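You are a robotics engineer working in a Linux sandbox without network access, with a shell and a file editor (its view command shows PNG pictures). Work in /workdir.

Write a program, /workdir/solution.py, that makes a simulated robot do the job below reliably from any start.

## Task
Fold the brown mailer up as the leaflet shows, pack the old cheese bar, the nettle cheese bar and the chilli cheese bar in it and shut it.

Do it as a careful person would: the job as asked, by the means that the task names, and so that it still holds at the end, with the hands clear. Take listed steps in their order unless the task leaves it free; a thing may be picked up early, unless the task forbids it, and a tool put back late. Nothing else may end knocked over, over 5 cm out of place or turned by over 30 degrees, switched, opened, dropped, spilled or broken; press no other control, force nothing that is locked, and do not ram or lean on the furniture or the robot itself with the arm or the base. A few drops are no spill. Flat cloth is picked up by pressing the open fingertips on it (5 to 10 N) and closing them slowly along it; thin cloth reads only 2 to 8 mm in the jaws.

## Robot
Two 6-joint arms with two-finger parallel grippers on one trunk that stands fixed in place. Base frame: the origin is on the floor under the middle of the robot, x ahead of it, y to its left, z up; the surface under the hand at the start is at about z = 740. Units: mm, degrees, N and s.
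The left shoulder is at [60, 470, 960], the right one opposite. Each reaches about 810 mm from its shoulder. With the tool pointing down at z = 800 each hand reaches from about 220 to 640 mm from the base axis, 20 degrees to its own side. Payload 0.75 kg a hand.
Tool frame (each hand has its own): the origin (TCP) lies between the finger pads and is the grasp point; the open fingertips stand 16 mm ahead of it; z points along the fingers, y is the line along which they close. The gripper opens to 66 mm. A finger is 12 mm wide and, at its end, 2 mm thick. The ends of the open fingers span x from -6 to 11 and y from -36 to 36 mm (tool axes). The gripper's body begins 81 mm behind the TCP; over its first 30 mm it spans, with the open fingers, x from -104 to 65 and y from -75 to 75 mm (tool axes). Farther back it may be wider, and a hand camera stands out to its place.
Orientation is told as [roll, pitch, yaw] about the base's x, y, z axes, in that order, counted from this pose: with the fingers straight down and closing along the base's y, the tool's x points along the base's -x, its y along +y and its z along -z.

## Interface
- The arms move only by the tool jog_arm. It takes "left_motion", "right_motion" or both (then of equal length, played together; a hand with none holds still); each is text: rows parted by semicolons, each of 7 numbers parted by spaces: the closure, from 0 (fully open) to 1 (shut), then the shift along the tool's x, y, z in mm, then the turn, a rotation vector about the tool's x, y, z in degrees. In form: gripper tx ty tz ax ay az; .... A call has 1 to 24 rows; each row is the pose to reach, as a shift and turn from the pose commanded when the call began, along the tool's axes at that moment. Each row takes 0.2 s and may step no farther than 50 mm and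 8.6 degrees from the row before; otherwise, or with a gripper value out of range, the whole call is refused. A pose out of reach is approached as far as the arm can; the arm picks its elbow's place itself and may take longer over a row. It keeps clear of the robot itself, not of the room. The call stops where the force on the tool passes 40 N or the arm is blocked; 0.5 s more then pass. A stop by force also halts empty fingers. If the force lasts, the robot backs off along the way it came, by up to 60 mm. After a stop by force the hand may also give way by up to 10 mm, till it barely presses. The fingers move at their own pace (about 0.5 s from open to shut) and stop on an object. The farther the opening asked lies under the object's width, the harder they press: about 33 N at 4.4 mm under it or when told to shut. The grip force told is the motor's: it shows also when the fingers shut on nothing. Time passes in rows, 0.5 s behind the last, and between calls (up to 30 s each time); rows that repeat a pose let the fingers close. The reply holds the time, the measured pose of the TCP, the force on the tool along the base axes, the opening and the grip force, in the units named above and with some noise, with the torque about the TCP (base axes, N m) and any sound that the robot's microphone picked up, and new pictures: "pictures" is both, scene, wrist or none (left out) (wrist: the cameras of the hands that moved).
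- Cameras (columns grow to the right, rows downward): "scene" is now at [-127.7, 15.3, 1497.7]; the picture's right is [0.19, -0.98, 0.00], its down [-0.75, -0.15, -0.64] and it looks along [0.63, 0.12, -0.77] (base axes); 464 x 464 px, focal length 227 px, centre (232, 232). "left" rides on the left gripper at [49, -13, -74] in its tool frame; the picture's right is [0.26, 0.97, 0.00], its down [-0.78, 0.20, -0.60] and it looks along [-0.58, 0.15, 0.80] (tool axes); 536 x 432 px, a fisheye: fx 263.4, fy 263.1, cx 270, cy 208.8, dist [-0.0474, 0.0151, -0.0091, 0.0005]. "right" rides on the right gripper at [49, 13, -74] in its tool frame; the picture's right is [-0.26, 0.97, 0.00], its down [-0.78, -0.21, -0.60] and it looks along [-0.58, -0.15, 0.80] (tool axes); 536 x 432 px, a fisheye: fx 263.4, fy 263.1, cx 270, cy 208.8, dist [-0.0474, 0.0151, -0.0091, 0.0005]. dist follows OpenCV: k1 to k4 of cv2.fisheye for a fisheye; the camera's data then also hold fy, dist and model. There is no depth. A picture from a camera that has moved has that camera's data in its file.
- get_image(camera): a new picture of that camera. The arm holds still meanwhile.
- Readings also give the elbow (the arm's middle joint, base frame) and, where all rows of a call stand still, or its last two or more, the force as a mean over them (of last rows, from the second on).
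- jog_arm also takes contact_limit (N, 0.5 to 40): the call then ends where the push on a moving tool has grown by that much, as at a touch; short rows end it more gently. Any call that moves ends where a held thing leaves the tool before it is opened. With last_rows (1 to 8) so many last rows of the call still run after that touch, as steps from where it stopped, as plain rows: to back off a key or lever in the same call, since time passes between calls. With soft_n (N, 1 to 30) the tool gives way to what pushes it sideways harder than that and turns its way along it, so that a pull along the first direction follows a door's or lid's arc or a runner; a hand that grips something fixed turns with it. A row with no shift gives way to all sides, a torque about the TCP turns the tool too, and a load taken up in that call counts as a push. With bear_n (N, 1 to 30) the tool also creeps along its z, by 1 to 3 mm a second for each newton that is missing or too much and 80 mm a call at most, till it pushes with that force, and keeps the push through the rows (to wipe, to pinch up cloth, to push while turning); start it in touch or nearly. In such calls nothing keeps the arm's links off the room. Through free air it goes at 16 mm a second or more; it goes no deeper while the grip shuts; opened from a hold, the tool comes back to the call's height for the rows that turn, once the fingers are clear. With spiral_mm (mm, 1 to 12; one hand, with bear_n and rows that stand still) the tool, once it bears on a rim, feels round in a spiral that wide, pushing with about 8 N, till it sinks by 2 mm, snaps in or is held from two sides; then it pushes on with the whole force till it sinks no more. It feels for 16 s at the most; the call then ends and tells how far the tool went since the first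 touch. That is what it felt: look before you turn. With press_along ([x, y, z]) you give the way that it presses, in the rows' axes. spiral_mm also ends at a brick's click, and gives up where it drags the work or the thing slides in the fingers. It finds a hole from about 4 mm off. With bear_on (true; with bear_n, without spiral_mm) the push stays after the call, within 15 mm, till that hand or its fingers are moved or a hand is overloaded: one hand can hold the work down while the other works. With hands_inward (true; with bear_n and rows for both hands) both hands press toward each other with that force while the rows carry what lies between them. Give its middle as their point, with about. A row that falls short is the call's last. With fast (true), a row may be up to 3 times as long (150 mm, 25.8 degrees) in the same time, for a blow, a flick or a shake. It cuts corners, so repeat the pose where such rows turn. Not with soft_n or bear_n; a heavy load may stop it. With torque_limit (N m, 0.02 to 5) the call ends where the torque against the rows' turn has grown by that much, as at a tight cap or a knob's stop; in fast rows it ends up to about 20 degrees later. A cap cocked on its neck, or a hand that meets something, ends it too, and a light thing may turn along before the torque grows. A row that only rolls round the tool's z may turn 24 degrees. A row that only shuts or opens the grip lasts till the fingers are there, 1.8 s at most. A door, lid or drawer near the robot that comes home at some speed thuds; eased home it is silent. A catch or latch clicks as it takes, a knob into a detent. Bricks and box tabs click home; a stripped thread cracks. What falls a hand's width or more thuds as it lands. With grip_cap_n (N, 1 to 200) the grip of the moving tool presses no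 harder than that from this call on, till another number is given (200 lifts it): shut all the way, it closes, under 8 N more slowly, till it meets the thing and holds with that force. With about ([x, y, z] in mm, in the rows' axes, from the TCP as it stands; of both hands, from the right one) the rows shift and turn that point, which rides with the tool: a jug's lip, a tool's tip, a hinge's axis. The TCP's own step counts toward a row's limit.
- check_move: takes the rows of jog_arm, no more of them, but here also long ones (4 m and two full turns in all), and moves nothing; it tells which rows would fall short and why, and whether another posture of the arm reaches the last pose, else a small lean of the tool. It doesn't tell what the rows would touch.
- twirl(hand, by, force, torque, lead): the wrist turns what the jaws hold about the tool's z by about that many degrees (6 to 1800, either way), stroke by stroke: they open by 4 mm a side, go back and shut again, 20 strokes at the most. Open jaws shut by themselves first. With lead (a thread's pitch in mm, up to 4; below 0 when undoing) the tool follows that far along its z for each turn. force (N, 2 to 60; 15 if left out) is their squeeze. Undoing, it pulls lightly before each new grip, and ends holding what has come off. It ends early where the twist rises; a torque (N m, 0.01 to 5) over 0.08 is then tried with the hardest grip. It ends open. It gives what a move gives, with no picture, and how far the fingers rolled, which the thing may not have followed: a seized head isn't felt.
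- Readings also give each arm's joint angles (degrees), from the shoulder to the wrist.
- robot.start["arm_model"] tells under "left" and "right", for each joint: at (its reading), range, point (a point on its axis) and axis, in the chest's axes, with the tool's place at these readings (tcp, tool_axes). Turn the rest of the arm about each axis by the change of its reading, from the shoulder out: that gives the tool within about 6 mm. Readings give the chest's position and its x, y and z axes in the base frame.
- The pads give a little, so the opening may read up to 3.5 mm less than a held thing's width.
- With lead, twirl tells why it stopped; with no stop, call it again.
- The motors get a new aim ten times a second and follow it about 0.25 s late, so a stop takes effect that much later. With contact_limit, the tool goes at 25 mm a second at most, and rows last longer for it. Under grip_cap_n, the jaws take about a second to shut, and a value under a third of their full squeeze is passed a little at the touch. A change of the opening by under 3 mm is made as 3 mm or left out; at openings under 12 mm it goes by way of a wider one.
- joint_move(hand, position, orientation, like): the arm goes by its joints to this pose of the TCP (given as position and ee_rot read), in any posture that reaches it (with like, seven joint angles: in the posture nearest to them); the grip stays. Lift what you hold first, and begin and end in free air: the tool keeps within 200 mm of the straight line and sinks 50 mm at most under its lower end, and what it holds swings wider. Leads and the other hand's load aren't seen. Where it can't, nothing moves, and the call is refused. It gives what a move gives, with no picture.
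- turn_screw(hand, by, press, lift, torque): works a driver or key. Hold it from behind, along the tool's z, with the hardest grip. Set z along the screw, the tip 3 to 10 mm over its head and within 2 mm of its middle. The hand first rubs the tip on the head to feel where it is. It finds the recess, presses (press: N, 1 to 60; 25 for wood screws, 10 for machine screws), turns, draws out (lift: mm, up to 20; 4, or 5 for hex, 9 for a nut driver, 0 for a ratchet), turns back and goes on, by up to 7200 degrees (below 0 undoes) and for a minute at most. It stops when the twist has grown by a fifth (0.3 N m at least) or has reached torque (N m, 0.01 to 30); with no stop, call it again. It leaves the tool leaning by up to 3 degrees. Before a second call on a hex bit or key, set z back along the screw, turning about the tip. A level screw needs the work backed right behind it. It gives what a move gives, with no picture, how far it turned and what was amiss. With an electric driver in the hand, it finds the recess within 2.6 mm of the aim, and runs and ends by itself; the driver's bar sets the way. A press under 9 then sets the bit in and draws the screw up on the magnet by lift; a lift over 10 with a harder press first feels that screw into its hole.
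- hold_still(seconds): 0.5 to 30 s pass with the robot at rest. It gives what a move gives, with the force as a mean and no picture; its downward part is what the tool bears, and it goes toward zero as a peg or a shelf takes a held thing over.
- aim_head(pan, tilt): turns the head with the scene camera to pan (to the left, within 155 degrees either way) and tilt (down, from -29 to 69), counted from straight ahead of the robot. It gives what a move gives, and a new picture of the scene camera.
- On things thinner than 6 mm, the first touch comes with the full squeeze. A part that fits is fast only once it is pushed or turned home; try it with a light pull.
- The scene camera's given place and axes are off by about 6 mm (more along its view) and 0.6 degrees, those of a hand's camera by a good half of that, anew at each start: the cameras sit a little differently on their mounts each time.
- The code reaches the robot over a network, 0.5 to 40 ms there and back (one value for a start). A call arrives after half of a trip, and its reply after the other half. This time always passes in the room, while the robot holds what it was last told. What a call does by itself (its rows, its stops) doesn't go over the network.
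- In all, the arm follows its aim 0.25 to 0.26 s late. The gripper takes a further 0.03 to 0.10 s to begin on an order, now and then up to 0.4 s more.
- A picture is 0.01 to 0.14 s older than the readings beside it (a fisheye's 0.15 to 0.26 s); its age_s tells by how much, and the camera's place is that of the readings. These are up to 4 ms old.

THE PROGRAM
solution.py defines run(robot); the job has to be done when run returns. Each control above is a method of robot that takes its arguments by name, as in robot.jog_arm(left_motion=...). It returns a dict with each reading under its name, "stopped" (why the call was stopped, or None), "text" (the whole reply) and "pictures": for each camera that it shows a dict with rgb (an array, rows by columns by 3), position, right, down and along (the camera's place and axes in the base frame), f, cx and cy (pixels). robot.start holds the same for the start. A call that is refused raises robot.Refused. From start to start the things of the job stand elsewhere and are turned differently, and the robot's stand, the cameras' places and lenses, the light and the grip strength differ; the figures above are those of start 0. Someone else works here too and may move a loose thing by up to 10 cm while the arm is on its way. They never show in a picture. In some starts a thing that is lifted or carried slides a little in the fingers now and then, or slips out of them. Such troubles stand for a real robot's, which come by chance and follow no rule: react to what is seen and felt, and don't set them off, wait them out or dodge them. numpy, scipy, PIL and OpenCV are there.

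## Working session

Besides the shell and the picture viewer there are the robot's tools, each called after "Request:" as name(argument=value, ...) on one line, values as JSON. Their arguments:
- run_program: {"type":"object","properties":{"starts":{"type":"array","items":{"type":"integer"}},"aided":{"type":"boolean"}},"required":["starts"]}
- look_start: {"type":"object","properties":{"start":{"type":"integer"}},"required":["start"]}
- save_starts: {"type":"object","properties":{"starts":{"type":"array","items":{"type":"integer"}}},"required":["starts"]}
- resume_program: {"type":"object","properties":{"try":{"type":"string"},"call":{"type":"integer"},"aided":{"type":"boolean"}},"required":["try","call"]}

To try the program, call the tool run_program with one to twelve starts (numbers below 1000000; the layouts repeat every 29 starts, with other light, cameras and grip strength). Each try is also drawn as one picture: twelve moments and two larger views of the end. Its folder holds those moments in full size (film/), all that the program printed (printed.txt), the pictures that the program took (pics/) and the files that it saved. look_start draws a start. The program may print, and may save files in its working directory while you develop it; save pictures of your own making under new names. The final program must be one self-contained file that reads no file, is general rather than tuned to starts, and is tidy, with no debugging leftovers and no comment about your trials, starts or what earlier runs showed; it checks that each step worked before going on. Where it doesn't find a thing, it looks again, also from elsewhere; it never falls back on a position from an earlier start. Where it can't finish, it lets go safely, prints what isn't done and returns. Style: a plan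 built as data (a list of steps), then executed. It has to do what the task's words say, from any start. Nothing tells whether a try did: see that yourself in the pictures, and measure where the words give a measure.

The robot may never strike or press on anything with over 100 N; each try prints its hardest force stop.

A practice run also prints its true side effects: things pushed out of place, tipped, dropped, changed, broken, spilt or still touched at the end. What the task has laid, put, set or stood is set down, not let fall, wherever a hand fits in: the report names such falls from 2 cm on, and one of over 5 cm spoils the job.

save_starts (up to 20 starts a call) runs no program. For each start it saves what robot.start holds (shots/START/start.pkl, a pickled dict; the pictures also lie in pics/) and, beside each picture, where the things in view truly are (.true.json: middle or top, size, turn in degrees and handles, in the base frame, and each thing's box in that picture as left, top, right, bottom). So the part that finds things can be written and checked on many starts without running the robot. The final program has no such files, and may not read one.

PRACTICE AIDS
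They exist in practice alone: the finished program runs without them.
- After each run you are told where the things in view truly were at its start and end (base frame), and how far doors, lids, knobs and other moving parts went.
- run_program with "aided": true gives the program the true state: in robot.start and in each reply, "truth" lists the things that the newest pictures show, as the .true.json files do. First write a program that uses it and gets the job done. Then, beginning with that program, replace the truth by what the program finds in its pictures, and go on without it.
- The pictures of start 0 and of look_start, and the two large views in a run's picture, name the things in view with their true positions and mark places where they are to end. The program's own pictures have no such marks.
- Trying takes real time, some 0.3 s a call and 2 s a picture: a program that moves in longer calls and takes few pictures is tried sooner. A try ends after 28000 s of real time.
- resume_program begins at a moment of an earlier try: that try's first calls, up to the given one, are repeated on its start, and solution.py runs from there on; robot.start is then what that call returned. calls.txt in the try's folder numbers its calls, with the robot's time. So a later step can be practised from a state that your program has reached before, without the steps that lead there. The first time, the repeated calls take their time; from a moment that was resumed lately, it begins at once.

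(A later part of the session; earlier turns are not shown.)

```bash
cd /workdir && cat src/b_motion.py src/c_model.py
```

```text
# ---------------------------------------------------------------- moving the hands

TABLE = 740.0
OPEN = 66.0
ROW_TIME = 0.2
ASIDE = (12, -22, 0, 135)   # shoulder and elbow angles at which the wrist has room to turn over


def fingertip(finger, gap):
    """The end of the finger on the tool's +y or -y side (0: between them), in tool axes."""
    return vec(4.5, finger * gap / 2, 16)


BODY = np.array([((-25, -75, -100), (25, 75, -81)), ((-45, -35, -140), (35, 35, -81)), ((-28, -28, -230), (28, 28, -140)),
                 ((-104, -21, -135), (-45, 21, -92)), ((25, -28, -105), (65, 28, -70))], float)
FINGER = np.array([((-4, 0, 3), (12, 8, 16)), ((-11, 0, -14), (15, 16, 3)), ((-23, 0, -81), (22, 27, -14))], float)
LOAD = np.array([((-45, -23, -14), (55, 23, 38))], float)


def clearance(tcp, tool, gap, points, loaded=False):
    """How far a hand stays from some points, and its body from the table."""
    finger = FINGER + (0, gap / 2, 0)
    twin = np.sort(finger * (1, -1, 1), axis=1)
    boxes = np.concatenate([BODY, finger, twin] + [LOAD] * loaded)
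    local = (points - tcp) @ tool
    local = local[np.abs(local - (0, 0, -90)).max(1) < 190, None]
    apart = np.linalg.norm(np.maximum(np.maximum(boxes[:, 0] - local, local - boxes[:, 1]), 0), axis=2).min(initial=50)
    return min(apart, tcp[2] - TABLE + (BODY * tool[2]).min(1).sum(1).min())


def outline_points(tcp, tool):
    """Points on a hand, for the other one to keep away from."""
    grid = np.stack(np.meshgrid(*[np.linspace(0, 1, 4)] * 3), -1).reshape(-1, 3)
    boxes = np.concatenate([BODY, [((-15, -50, -81), (15, 50, 16))]])
    return tcp + (boxes[:, None, 0] + grid * (boxes[:, None, 1] - boxes[:, None, 0])).reshape(-1, 3) @ tool.T


@dataclass
class Way:
    """A way point of one fingertip.  What is left out stays as it is."""
    at: object = None       # where the fingertip goes
    by: object = None       # or how far it shifts
    turn: object = None     # the tool's axes
    finger: object = None   # which fingertip is meant
    gap: object = None      # the opening of the fingers
    grip: object = None     # the opening asked for, where a held thing keeps them from it
    push: object = None     # the force that the fingertip is to exert
    place: object = None    # the frame's place, where the mailer is being slid along
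    speed: float = 80.0
    time: float = ROW_TIME


@dataclass
class Aim:
    """What a hand is trying to do, in base axes."""
    tcp: np.ndarray
    tool: np.ndarray
    finger: int = 0
    gap: float = OPEN
    grip: float = OPEN
    push: np.ndarray = field(default_factory=lambda: np.zeros(3))

    @property
    def tip(self):
        return self.tcp + self.tool @ fingertip(self.finger, self.gap)


class Hand:
    """One arm, with what is known of its errors."""

    def __init__(self, name, reply):
        self.name = name
        self.side = 1 if name == 'left' else -1
        self.errors = np.zeros(17)
        self.loaded = False
        self.settle(reply)

    def true_pose(self, q, errors=None):
        """Where the tool really is at these joint readings."""
        e = self.errors if errors is None else errors
        tcp, tool = chain(self.side, q + np.insert(e[6:12], 2, 0))[:2]
        base, shoulder = rot(*e[3:6]), SHOULDER[self.side]
        return shoulder + e[:3] + base @ (tcp + tool @ e[12:15] - shoulder), base @ tool @ rot(*e[15:17], 0)

    def readings_for(self, tcp, tool):
        """The joint readings at which the tool really has this pose."""
        e = self.errors
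        base, shoulder = rot(*e[3:6]), SHOULDER[self.side]
        tool = base.T @ tool @ rot(*e[15:17], 0).T
        tcp = shoulder + base.T @ (tcp - e[:3] - shoulder) - tool @ e[12:15]
        return [wrap(q - np.insert(e[6:12], 2, 0)) for q in postures(self.side, tcp, tool)]

    def joints(self, reply):
        """The joint readings of a reply, made exact with the finer reading of the pose."""
        rough = vec(*reply[self.name + '_joint angles'])
        tool = Rotation.from_euler('xyz', reply[self.name + '_ee_rot'], degrees=True).as_matrix() @ DOWN
        exact = nearest(postures(self.side, vec(*reply[self.name + '_position']), tool) or [rough], rough)
        return exact if np.abs(exact - rough).max() < 1 else rough

    def settle(self, reply):
        """Take the measured pose as the commanded one, as the robot does after a stop."""
        self.q = self.joints(reply)
        self.slack = np.zeros(7)
        self.command = chain(self.side, self.q)[:2]
        gap = float(np.clip(reply[self.name + '_opening'], 0, OPEN))
        self.aim = Aim(*self.true_pose(self.q), gap=gap, grip=gap)

    def follow(self, aim):
        """The pose to command next so that the soft arm ends up where it is aimed."""
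        options = self.readings_for(aim.tcp, aim.tool)
        if not options:
            raise Trouble(f'the {self.name} hand cannot reach')
        q = nearest(options, self.q)
        if room(q) < 0 or np.abs(q - self.q).max() > 120:
            raise Trouble(f'the {self.name} arm would meet a joint limit')
        self.slack = np.clip(self.slack + (q - self.q) / 0.1, -1, 1)
        self.q, self.aim = q, aim
        give = deflection(self.side, q, fingertip(aim.finger, aim.gap), aim.push)
        return chain(self.side, q - give + JOINT_PLAY * self.slack)[:2]

    def spell(self, rows):
        """The text of a motion through these openings and poses, the last of which is then the commanded one."""
        tcp, tool = self.command
        self.command = rows[-1][1:]
        numbers = [(1 - grip / OPEN, *tool.T @ (p - tcp), *rotvec(tool.T @ r)) for grip, p, r in rows]
        return ';'.join(' '.join(f'{x:.3f}' for x in row) for row in numbers)


class Rig:
    """Both hands, moved in a frame on the table that may be mirrored."""

    def __init__(self, robot, scene):
        self.robot, self.scene = robot, scene
        self.reply = robot.start
        self.hands = {1: Hand('left', self.reply), -1: Hand('right', self.reply)}
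        self.sounds = []
        self.use((0, 0, 0), 1)

    def use(self, place, side):
        """Work in the frame at (x, y, yaw), with the hand of that side as the near one."""
        self.side = side
        self.mirror = np.diag([1.0, side, 1.0])
        self.origin, self.axes = self.frame(place)
        self.near, self.far = self.hands[side], self.hands[-side]

    def frame(self, place):
        return vec(place[0], place[1], TABLE), rot(0, 0, place[2]) @ self.mirror

    def target(self, aim, way):
        """The aim that a way point sets, coming from the given one."""
        origin, axes = (self.origin, self.axes) if way.place is None else self.frame(way.place)
        finger = aim.finger if way.finger is None else way.finger * self.side
        tool = aim.tool if way.turn is None else axes @ way.turn @ self.mirror
        gap = aim.gap if way.gap is None else way.gap
        grip = way.grip if way.grip is not None else aim.grip if way.gap is None else gap
        push = aim.push if way.push is None else axes @ way.push
        tip = aim.tcp + aim.tool @ fingertip(finger, aim.gap) if way.at is None else origin + axes @ way.at
        if way.by is not None:
            tip = tip + axes @ way.by
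        return Aim(tip - tool @ fingertip(finger, gap), tool, finger, gap, grip, push)

    def path(self, aim, ways):
        """The aims, one a row, that lead through the way points."""
        aims = []
        for way in ways:
            end = self.target(aim, way)
            start = aim.tcp + aim.tool @ fingertip(end.finger, aim.gap)
            turn = rotvec(aim.tool.T @ end.tool)
            time = max(way.time, np.linalg.norm(turn) / 33,
                       np.linalg.norm(end.tip - start) / way.speed + np.linalg.norm(end.push - aim.push) / 60)
            for t in np.linspace(0, 1, int(np.ceil(time / ROW_TIME - 1e-6)) + 1)[1:]:
                tool = aim.tool @ rot(*turn * t)
                gap = aim.gap + t * (end.gap - aim.gap)
                tcp = start + t * (end.tip - start) - tool @ fingertip(end.finger, gap)
                aims.append(Aim(tcp, tool, end.finger, gap, aim.grip + t * (end.grip - aim.grip),
                                aim.push + t * (end.push - aim.push)))
            aim = end
        return aims

    def hear(self, reply):
        self.reply = reply
        if reply.get('heard'):
            self.sounds.append(str(reply['heard']))
        return reply

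    def move(self, near=(), far=(), carrying=False, **options):
        """Take the hands through their way points at the same time."""
        paths = {hand: self.path(hand.aim, ways) for hand, ways in ((self.near, near), (self.far, far)) if ways}
        count = max(map(len, paths.values()))
        rows = {hand: [(aim.grip, *hand.follow(aim)) for aim in aims + aims[-1:] * (count - len(aims))]
                for hand, aims in paths.items()}
        first = 0
        while first < count:
            motions = {hand.name + '_motion': hand.spell(rows[hand][first:first + 24]) for hand in rows}
            stop = self.hear(self.robot.jog_arm(**motions, **options))['stopped']
            if not stop:
                first += 24
            elif 'left the tool' in stop and not carrying:      # a flap has slid along the fingers
                first += int(re.search(r'row (\d+)', stop)[1])
                for hand in rows:
                    hand.command = chain(hand.side, hand.joints(self.reply))[:2]
                    rows[hand][first:first] = [(rows[hand][first - 1][0], *halfway(hand.command, rows[hand][first - 1][1:])),
                                               rows[hand][first - 1]]
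                count += 2
            else:
                for hand in rows:
                    hand.settle(self.reply)
                raise Trouble(stop)

    def jump(self, hand, way, then=()):
        """Go through free air by the joints, in the posture that best suits the way points to come."""
        aim = self.target(hand.aim, way)
        aim.gap, aim.grip, aim.push = hand.aim.gap, hand.aim.grip, np.zeros(3)
        q = self.posture(hand, [aim] + self.path(aim, then))
        if q is None:
            raise Trouble(f'the {hand.name} hand cannot reach')
        for stop in self.route(hand, q):
            self.swing(hand, stop)
        hand.aim = aim

    def obstacles(self, hand):
        other = self.hands[-hand.side].aim
        return np.concatenate([self.scene.points(), outline_points(other.tcp, other.tool)])

    def route(self, hand, goal):
        """Joint readings to pass through so that the hand reaches the goal without touching anything."""
        points = self.obstacles(hand)

        def free(q):
            return clearance(*hand.true_pose(q), hand.aim.gap, points, hand.loaded)

        def shifted(q, *shift):
            tcp, tool = hand.true_pose(q)
            options = hand.readings_for(tcp + shift, tool)
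            moved = nearest(options, q) if options else q
            return moved if room(moved) > 2 else q

        def least(stops):
            legs = zip([hand.q] + stops, stops)
            return min(free(q) for a, b in legs for q in np.linspace(a, b, 3 + int(np.abs(b - a).max() / 4))[1:-1])

        turning_over = goal[5] * hand.q[5] < 0 and np.abs(goal - hand.q).max() > 20
        aside = vec(*ASIDE, (goal[4] + hand.q[4]) / 2, np.sign(goal[5]) * 8 if turning_over else goal[5], (goal[6] + hand.q[6]) / 2)
        shifts = [None] + [(x, hand.side * y, z) for x, y, z in ((0, 0, 60), (-20, 90, 40), (-30, 40, 150), (-60, 170, 120))]
        choices = sorted(itertools.product(range(len(shifts)), range(len(shifts)), (1,) if turning_over else (0, 1)),
                         key=lambda choice: choice[0] + choice[1] + 3 * choice[2])
        wanted, best = min(20, free(hand.q), free(goal)) - 2, (-np.inf, None)
        for first, last, detour in choices:
            stops = [shifted(hand.q, *shifts[first])] if first else []
            stops += [aside] * detour + ([shifted(goal, *shifts[last])] if last else []) + [goal]
            best = max(best, (least(stops), stops), key=lambda rated: rated[0])
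            if best[0] >= wanted:
                break
        return best[1]

    def swing(self, hand, q, splits=3):
        """Go straight to these joint readings, in shorter legs if the robot asks for that."""
        goal = q - deflection(hand.side, q, np.zeros(3), np.zeros(3))
        tcp, tool = chain(hand.side, goal)[:2]
        angles = Rotation.from_matrix(tool @ DOWN).as_euler('xyz', degrees=True)
        try:
            self.hear(self.robot.joint_move(hand=hand.name, position=tcp.tolist(), orientation=angles.tolist(),
                                            like=goal.tolist()))
        except self.robot.Refused as refusal:
            if not splits:
                raise Trouble(f'the {hand.name} arm found no way: {refusal}')
            self.swing(hand, (hand.q + q) / 2, splits - 1)
            return self.swing(hand, q, splits - 1)
        if self.reply['stopped']:
            hand.settle(self.reply)
            raise Trouble(self.reply['stopped'])
        hand.q, hand.command, hand.slack = q, (tcp, tool), np.zeros(7)
        hand.aim = Aim(*hand.true_pose(q), gap=hand.aim.gap, grip=hand.aim.grip)

    @staticmethod
    def posture(hand, aims):
        """Joint readings for the first aim from which all of them can be followed, or None."""
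        options = [hand.readings_for(aim.tcp, aim.tool) for aim in aims]
        if not all(options):
            return None
        for start in options[0]:
            track = [start]
            for choice in options[1:]:
                track.append(track[-1] + wrap(nearest(choice, track[-1]) - track[-1]))
            if min(map(room, track)) > 3:
                return start
        return None

    def wait(self, seconds):
        self.hear(self.robot.hold_still(seconds=seconds))

    def opening(self, hand):
        return self.reply[hand.name + '_opening']

    def tip(self, hand):
        """Where the fingertip that is being moved has got to."""
        tcp, tool = hand.true_pose(hand.joints(self.reply))
        return self.axes.T @ (tcp + tool @ fingertip(hand.aim.finger, self.opening(hand)) - self.origin)


# ---------------------------------------------------------------- the mailer

CARD = 3.0
WALL_X, LID_X, TUCK_X = 59.0, 118.2, 232.7
EAR_Y, OUTER_Y, TOP_Y, INNER_Y, WING_Y = 100.0, 103.3, 162.3, 169.1, 92.0


@dataclass
class Panel:
    parent: object
    hinge: np.ndarray       # a point of the crease in the flat blank
    axis: np.ndarray        # folding up turns the panel about this
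    outline: np.ndarray     # corners in the flat blank


def build_panels():
    """The panels of the blank by name; those of one side are named (part, side)."""
    def panel(parent, x, y, axis, outline):
        return Panel(parent, vec(x, y, CARD / 2), vec(*axis), np.array(outline, float))

    def both_halves(half):
        return half + [(x, -y) for x, y in reversed(half)]

    ear = [(62.5, 100), (117, 100), (115, 130), (101, 156), (67, 156), (63, 152)]
    wing = [(122, 92), (227.4, 92), (209.5, 142), (170, 142), (160, 137), (150, 131), (141, 124), (133, 116.5),
            (127, 108.5), (123.5, 101)]
    tuck = [(TUCK_X, 87.5), (266, 87.5), (273.5, 86), (280, 82), (284, 75.5), (285.5, 68)]
    panels = {
        'floor': panel(None, 0, 0, (0, 0, 0), both_halves([(-WALL_X, OUTER_Y), (WALL_X, OUTER_Y)])),
        'front': panel('floor', -WALL_X, 0, (0, 1, 0), both_halves([(-WALL_X, EAR_Y), (-119, EAR_Y), (-119, 12), (-109, 4)])),
        'back': panel('floor', WALL_X, 0, (0, -1, 0), both_halves([(WALL_X, EAR_Y), (LID_X, EAR_Y)])),
        'lid': panel('back', LID_X, 0, (0, -1, 0), both_halves([(LID_X, WING_Y), (TUCK_X, WING_Y)])),
        'tuck': panel('lid', TUCK_X, 0, (0, -1, 0), both_halves(tuck)),
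    }
    for side in (1, -1):
        for name, parent, y, outline in (
                ('front ear', 'front', EAR_Y, [(-x, y) for x, y in ear]),
                ('back ear', 'back', EAR_Y, ear),
                ('wing', 'lid', WING_Y, wing),
                ('outer', 'floor', OUTER_Y, [(-61, OUTER_Y), (61, OUTER_Y), (61, TOP_Y), (-61, TOP_Y)]),
                ('top', ('outer', side), TOP_Y, [(-58, TOP_Y), (58, TOP_Y), (58, INNER_Y), (-58, INNER_Y)]),
                ('inner', ('top', side), INNER_Y, [(-58, INNER_Y), (58, INNER_Y), (54.5, 227.6), (-54.5, 227.6)])):
            panels[name, side] = panel(parent, 0, side * y, (side, 0, 0), [(x, side * y) for x, y in outline])
    return panels


PANELS = build_panels()


def folded(angles):
    """For each panel the rotation and shift that take it from the flat blank to its folded place."""
    poses = {None: (np.eye(3), np.zeros(3))}
    for name, panel in PANELS.items():
        turn, shift = poses[panel.parent]
        bend = rot(*panel.axis * angles.get(name, 0))
        poses[name] = (turn @ bend, shift + turn @ (panel.hinge - bend @ panel.hinge))
    return poses


def on(name, angles, x, y, z=CARD / 2):
    """Where a point of the flat blank is when the creases have these angles."""
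    turn, shift = folded(angles)[name]
    return turn @ vec(x, y, z) + shift


def spread(outline, step=9):
    """Points all over a flat shape and along its edges."""
    corners = np.array(outline, np.float32)
    grid = itertools.product(*(np.arange(low + step / 2, high, step) for low, high in zip(corners.min(0), corners.max(0))))
    inside = [point for point in grid if cv2.pointPolygonTest(corners, tuple(map(float, point)), False) > 0]
    rim = [point for a, b in zip(corners, np.roll(corners, 1, 0)) for point in np.linspace(a, b, 2 + int(np.linalg.norm(a - b) / step))]
    return np.array(inside + rim, float)


def lifted(points, z):
    return np.column_stack([points, np.full(len(points), z)])


def placed(points, place):
    """Points of a frame on the table, in the base frame."""
    return points @ rot(0, 0, place[2]).T + (place[0], place[1], TABLE)


def rectangle(length, width):
    return np.array([(1, 1), (-1, 1), (-1, -1), (1, -1)]) * (length / 2, width / 2)


BAR = vec(90, 46, 18)
BAR_POINTS = lifted(spread(rectangle(*BAR[:2])), BAR[2])
PANEL_POINTS = {name: lifted(spread(panel.outline), CARD / 2) for name, panel in PANELS.items()}
BASE_POINTS = np.array([(x, y, 833) for x in (185, 160, 130) for y in range(-600, 601, 12)], float)


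@dataclass
class Scene:
    """What is known of the things on the table."""
    place: object = None                            # the mailer's x, y and yaw
    angles: dict = field(default_factory=dict)      # how far its creases are bent
    bars: dict = field(default_factory=dict)        # x, y and yaw of each bar that lies about
    leaflet: np.ndarray = field(default_factory=lambda: np.zeros((0, 3)))

    def mailer_points(self):
        poses = folded(self.angles)
        return placed(np.concatenate([PANEL_POINTS[name] @ poses[name][0].T + poses[name][1] for name in PANELS]), self.place)

    def points(self):
        return np.concatenate([self.mailer_points(), self.leaflet, BASE_POINTS] + [placed(BAR_POINTS, bar) for bar in self.bars.values()])
```

```bash
cd /workdir && cat src/e_fold.py
```

```text
# ---------------------------------------------------------------- folding

def ready(rig, hand, turn, then=(), x=-30):
    """Turn a hand the way it is needed, out on its own side where there is room for that."""
    rig.jump(hand, Way(at=(x, 270 if hand is rig.near else -270, 120), turn=turn, finger=0), then)


def hold_floor(rig, x=-8, y=-42, turn=leaning(-110, 19, 180), gap=0, force=24):
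    """Bring the far hand over the floor panel, and return the way points that press on it."""
    spot = vec(x, y, CARD)
    ready(rig, rig.far, rot(0, 0, -25) @ turn)
    return [Way(at=spot + (-12, -30, 90), turn=turn, gap=gap, speed=150), Way(at=spot + (0, 0, 9), speed=120), Way(at=spot, speed=25),
            Way(push=(0, 0, -force))]


def let_floor_go():
    return [Way(push=(0, 0, 0)), Way(by=(0, -4, 15)), Way(by=(-12, -26, 75), speed=150),
            Way(at=(-30, -270, 120), turn=leaning(-110, 16, 155), speed=150)]


def pinch_up(rig, crease, toward, yaw, length, angle, grip=13, back=0):
    """Bend a flat flap up a little: one finger presses by its crease, the other takes its edge along."""
    spot = vec(*crease, CARD) - 3.5 * vec(cos(toward), sin(toward), 0)
    finger = -1 if cos(yaw + 90 - toward) > 0 else 1
    level, tipped = (leaning(toward, lean) @ DOWN @ leaning(180, back, yaw) for lean in (2, -angle))
    ready(rig, rig.near, level, [Way(at=spot, turn=tipped, finger=finger)])
    rig.move([Way(at=spot + (0, 0, 75), finger=finger, gap=OPEN, speed=150)])
    for _ in range(3):
        rig.move([Way(at=spot + (0, 0, 25), turn=level, speed=120), Way(at=spot + (0, 0, 6)), Way(at=spot, speed=20),
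                  Way(push=(0, 0, -11 - grip), time=0.4)])
        rig.move([Way(gap=length + 1, grip=length - 9), Way()], grip_cap_n=grip)
        say(rig, 'pinch')
        rig.move([Way(turn=tipped, time=angle / 9)])
        held = rig.opening(rig.near) > length - 7
        if held:
            rig.wait(4)
        say(rig, 'lifted')
        rig.move([Way(gap=OPEN, push=(0, 0, -6), time=0.4), Way(push=(0, 0, 0), time=0.4), Way(by=(0, 0, 25))], grip_cap_n=200)
        if held:
            return
    raise Trouble('a flap would not come up')


def ear_grip(wall, ear, slant):
    """Tool axes with the pads flat on the left back ear and the fingers slanting toward its lower edge."""
    turn = folded({'back': wall, ('back ear', 1): ear})['back ear', 1][0]
    return turn @ aimed(vec(-sin(slant), -cos(slant), 0), vec(-cos(slant), sin(slant), 0))


def on_ear(wall, ear, z=CARD / 2):
    return on(('back ear', 1), {'back': wall, ('back ear', 1): ear}, 87, 126, z)


def slide(rig, start, goal):
    """Drag the flat blank over the table with a fingertip on each back ear."""
    ways = {}
    for hand, sign in ((rig.near, 1), (rig.far, -1)):
        spot, turn = vec(85, sign * 120, CARD), leaning(sign * 115, 25, sign * 30)
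        (origin, axes), (new_origin, new_axes) = rig.frame(start), rig.frame(goal)
        shift = axes.T @ (new_origin + new_axes @ spot - origin) - spot
        push = 8 * shift / max(np.linalg.norm(shift), 10) + (0, 0, -13)
        rig.jump(hand, Way(at=spot + (0, sign * 20, 70), turn=turn, finger=0))
        ways[sign] = [Way(at=spot + (0, 0, 8), gap=0, time=0.8), Way(at=spot, time=0.4), Way(push=(0, 0, -13), time=0.4),
                      Way(push=push), Way(at=spot, turn=turn, place=goal, time=0.6 + np.abs(goal - start).max() / 50),
                      Way(time=0.4), Way(push=(0, 0, 0), time=0.6), Way(by=(0, sign * 30, 70), gap=OPEN, time=0.6)]
    rig.move(ways[1], ways[-1])
    say(rig, 'slid')


def raise_back(rig, goal):
    slant = 40

    def roll(wall, ear, press, **more):
        return Way(at=on_ear(wall, ear), turn=ear_grip(wall, ear, slant), finger=0, push=(0, 0, -press), **more)

    pinch_up(rig, (87, EAR_Y), 90, 0, 55, 34, grip=8)
    rig.move([Way(by=(0, 60, 80), speed=150)])
    scoop = [Way(at=(94, 114, 4), speed=50), Way(at=on_ear(0, 48, -0.5), turn=ear_grip(0, 48, slant))]
    up = [roll(25, 36, 0), roll(50, 12, 2), roll(72, -12, 3), roll(76, -5, 2)]
    rig.jump(rig.near, Way(at=(96, 175, 60), turn=ear_grip(0, 40, 0), finger=1), scoop + up + [roll(147, -21, 0, place=goal)])
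    rig.move([Way(at=(96, 168, 12)), Way(at=(96, 162, 4), speed=40)], hold_floor(rig, -20, 0, leaning(-90, 30, 90), 36))
    rig.move(scoop + [Way(gap=CARD, grip=0, time=1.2), Way(time=0.2)])
    say(rig, 'clamped')
    rig.move(up)
    say(rig, 'up')
    drag = unit(rig.axes.T @ vec(*goal[:2] - rig.origin[:2], 0)) * 9 + (0, 0, -11)
    rig.move([Way(time=0.6), roll(76, -5, 2, place=goal, time=2.4), Way(time=0.6)],
             [Way(push=drag, time=0.6), Way(at=(-20, 0, CARD), turn=leaning(-90, 30, 90), place=goal, time=2.4),
              Way(push=(0, 0, -10), time=0.6)])
    rig.use(goal, rig.side)
    say(rig, 'moved')
    rig.move(far=let_floor_go())
    say(rig, 'free')
    rig.move([roll(100, -5, 0), roll(120, -7, 2), roll(135, -13, 4), roll(147, -21, 6)])
    rig.wait(9)
    say(rig, 'dwell')
    rig.move([roll(130, -10, 0), roll(110, 0, 0), roll(93, 5, 0)])
    say(rig, 'back')
    rig.move([Way(gap=30, time=1.0), Way(by=-60 * ear_grip(90, 0, slant)[:, 2]), Way(by=(0, 40, 50))], pictures='both')
    say(rig, 'off')


def raise_front(rig):
    def hook(wall, force=0, off=0):
        turn = rot(-min(25, wall / 3), 0, 0) @ leaning(180, 12, 90)
        edge = on('front', {'front': wall}, -119, 35, -off) + 10 * turn[:, 2]
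        face = on('front', {'front': wall}, -WALL_X - 49, 35, -off)
        return Way(at=edge if wall < 75 else face, turn=turn, finger=1, gap=np.interp(wall, (75, 120), (OPEN, 45)),
                   push=force * vec(sin(wall), 0, cos(wall)) + (np.interp(wall, (12, 20, 45, 70), (0, 5, 5, 0)), 0, 0), speed=40)

    pinch_up(rig, (-WALL_X, 35), 180, 90, 60, 27)
    start = hook(12)
    rig.move([Way(at=start.at + (-12, 0, 25), turn=start.turn, finger=1)])
    rig.move([Way(at=(start.at[0] - 9, 35, 2.5), speed=40)], hold_floor(rig, 28, -36, leaning(-149, 22, 180), 0))
    say(rig, 'held', rig.far)
    rig.move([Way(at=(start.at[0], 35, 2.5), speed=25)] + [hook(wall, wall / 24) for wall in (20, 30, 45, 60)])
    say(rig, 'w60')
    rig.move([hook(wall, wall / 24) for wall in (74, 90, 105, 120, 135, 146)])
    say(rig, 'over')
    rig.wait(9)
    say(rig, 'dwell')
    rig.move([hook(wall, (wall - 85) / 12) for wall in (130, 115, 100, 85)] + [hook(85, 0, 10)])
    say(rig, 'back')
    rig.move([Way(by=(-10, 20, 60)), Way(by=(0, 120, 30), speed=150)], let_floor_go(), pictures='both')
    say(rig, 'off')


EAR_POKES = {'back': ((98, 114), (48, 51), (91, 120), (26, 26), (43, 43)),
             'front': ((86, 70), (33, 31), (76, 76), (28, 28), (39, 39))}


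def fold_ear(rig, wall, wall_angle, over=152):
    sign = 1 if wall == 'back' else -1

    def poke(ear, force=0):
        toward, lean, yaw, out, along = (np.interp(ear, (30, 150), pair) for pair in EAR_POKES[wall])
        angles = {wall: wall_angle, (wall + ear_, 1): ear}
        spot = on((wall + ear_, 1), angles, sign * (WALL_X + out), EAR_Y + along, -3)
        return Way(at=spot, turn=leaning(toward, lean, yaw), finger=0, gap=0, speed=60,
                   push=force * folded(angles)[wall + ear_, 1][0][:, 2])

    ear_ = ' ear'
    start = poke(-22)
    sweep = [poke(ear, ear / 70) for ear in np.linspace(0, over, 9)]
    ready(rig, rig.near, start.turn, sweep, x=start.at[0])
    rig.move([Way(at=start.at + (0, 40, 30), gap=0, speed=150), start] + sweep)
    say(rig, 'over')
    rig.wait(8)
    rig.move([poke(ear) for ear in (130, 110, 90, 72)] + [Way(by=(0, 80, 75), speed=120)])
    say(rig, 'off')


def stand_walls(rig):
    """Push the front and back walls upright from outside, since folding the ears leaves them leaning."""
    rig.move([Way(at=(-92, 135, 75), turn=leaning(85, 46, 90), finger=0, gap=0, speed=150), Way(at=(-92, 78, 47), speed=120),
              Way(at=(-70, 78, 47), speed=50), Way(time=0.6), Way(at=(-82, 78, 47), speed=20), Way(at=(-90, 140, 85), speed=150)])
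    say(rig, 'front')
    rig.move([Way(at=(-20, 190, 100), speed=150), Way(at=(115, 170, 90), turn=leaning(85, 50, 90), speed=150),
              Way(at=(115, 114, 80), speed=120), Way(at=(57, 114, 84), speed=50), Way(time=0.6)])
    say(rig, 'back')
    rig.move([Way(at=(85, 114, 82), speed=25), Way(at=(85, 190, 110), speed=150)])
    say(rig, 'off')


def side_angles(outer, top, inner):
    return {('outer', 1): outer, ('top', 1): top, ('inner', 1): inner}


def roll_side(rig):
    x = -25

    def hook(angles, lean, yaw, overlap, force, gap=0):
        slope = max(sum(angles), 100 - lean)
        edge = on(('inner', 1), side_angles(*angles), np.interp(yaw, (0, 90), (x, -12)), 227.6, 0)
        return Way(at=edge - overlap * vec(0, cos(slope), sin(slope)) + (2 + yaw / 30) * vec(0, cos(lean), -sin(lean)),
                   turn=leaning(90, lean, yaw), finger=-1, gap=gap, push=(0, -force, 0), speed=50)

    def straddle(lean, y, z, press, clear=-0.5):
        skew, back = np.interp(lean, (0, 12, 22, 32, 50), (0, 15, 24, 24, 6)), np.interp(lean, (0, 12, 22, 32), (17, 21, 16, 0))
        turn = leaning(90, lean) @ rot(0, 0, -skew) @ rot(0, -back, 0)
        gap = (OUTER_Y + CARD / 2 + clear + 5 * abs(turn[1, 0]) - y) / turn[1, 1]
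        return Way(at=(x, y, z), turn=turn, finger=-1, gap=gap, push=(0, -1.5, -press), speed=40, time=0.6)

    pinch_up(rig, (-8, INNER_Y), 90, 180, 58.5, 30, back=5)
    rig.move([Way(by=(0, 90, 70), speed=150)])
    start = hook((0, 0, 13), 40, 90, 5, 0)
    curl = [hook((5, 3, 20), 40, 90, 8, 3), hook((12, 11, 30), 40, 90, 12, 3), hook((28, 10, 27), 42, 90, 20, 2),
            hook((48, 9, 26), 46, 60, 26, 2), hook((68, 8, 24), 50, 20, 32, 2), hook((84, 7, 22), 52, 0, 40, 2, 30)]
    bend = [straddle(52, 91, 78, 3, 4), straddle(52, 86, 70, 6), straddle(52, 84, 59, 7), straddle(52, 83, 53, 7)]
    down = [straddle(40, 78, 42, 4), straddle(25, 74, 30, 3), straddle(10, 72, 20, 2), straddle(-3, 73, 19, 1)]
    rig.jump(rig.near, Way(at=start.at + (0, 40, 70), turn=start.turn, finger=0), curl + bend + down)
    rig.move([Way(at=start.at + (0, 14, 20), gap=0), Way(at=(*start.at[:2] + (0, 10), 5), speed=40)], hold_floor(rig))
    rig.move([Way(at=(*start.at[:2], 5), speed=25)])
    rig.move(curl + bend)
    say(rig, 'bent'); say(rig, 'far', rig.far)
    rig.wait(3)
    rig.move(far=let_floor_go())
    rig.move(down)
    seat_tabs(rig)


def seat_tabs(rig):
    """With the fingers astride a rolled wall: squeeze its tabs over their slots, let them in and press them home."""
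    astride, ridge = leaning(90, -3) @ rot(0, -17, 0), vec(-24, 97, 63)
    for _ in range(3):
        rig.sounds.clear()
        rig.move([Way(at=(-25, 100.3, 21), turn=astride, finger=0, gap=9, grip=0, push=(0, 0, 0), time=1.4), Way()], grip_cap_n=200)
        foot(rig, 'shut')
        rig.move([Way(time=0.6), Way(at=(-23, 100.3, 12), push=(0, 0, -3), time=1.2), Way(time=0.6)], grip_cap_n=3)
        foot(rig, 'light')
        rig.move([Way(gap=30, push=(0, 0, 0), time=0.6), Way(time=0.4), Way(by=(-17, 0, 75))], grip_cap_n=200)
        foot(rig, 'open')
        rig.jump(rig.near, Way(at=ridge + (0, 10, 30), turn=leaning(90, 4, 90)))
        rig.move([Way(at=ridge + (0, 0, 12), gap=0, time=0.8), Way(at=ridge, speed=25), Way(push=(0, 0, -25), time=1.0), Way(time=0.6),
                  Way(push=(0, 0, 0), time=0.5), Way(by=(0, 0, 25))])
        foot(rig, 'pressed')
        if any('click' in sound for sound in rig.sounds):
            return rig.move([Way(by=(0, 120, 40), speed=150)])
        rig.jump(rig.near, Way(at=(-42, 100, 90), turn=astride))
        rig.move([Way(gap=30, time=0.6), Way(at=(-25, 100.3, 21))])
    raise Trouble('the tabs did not click into their slots')
```

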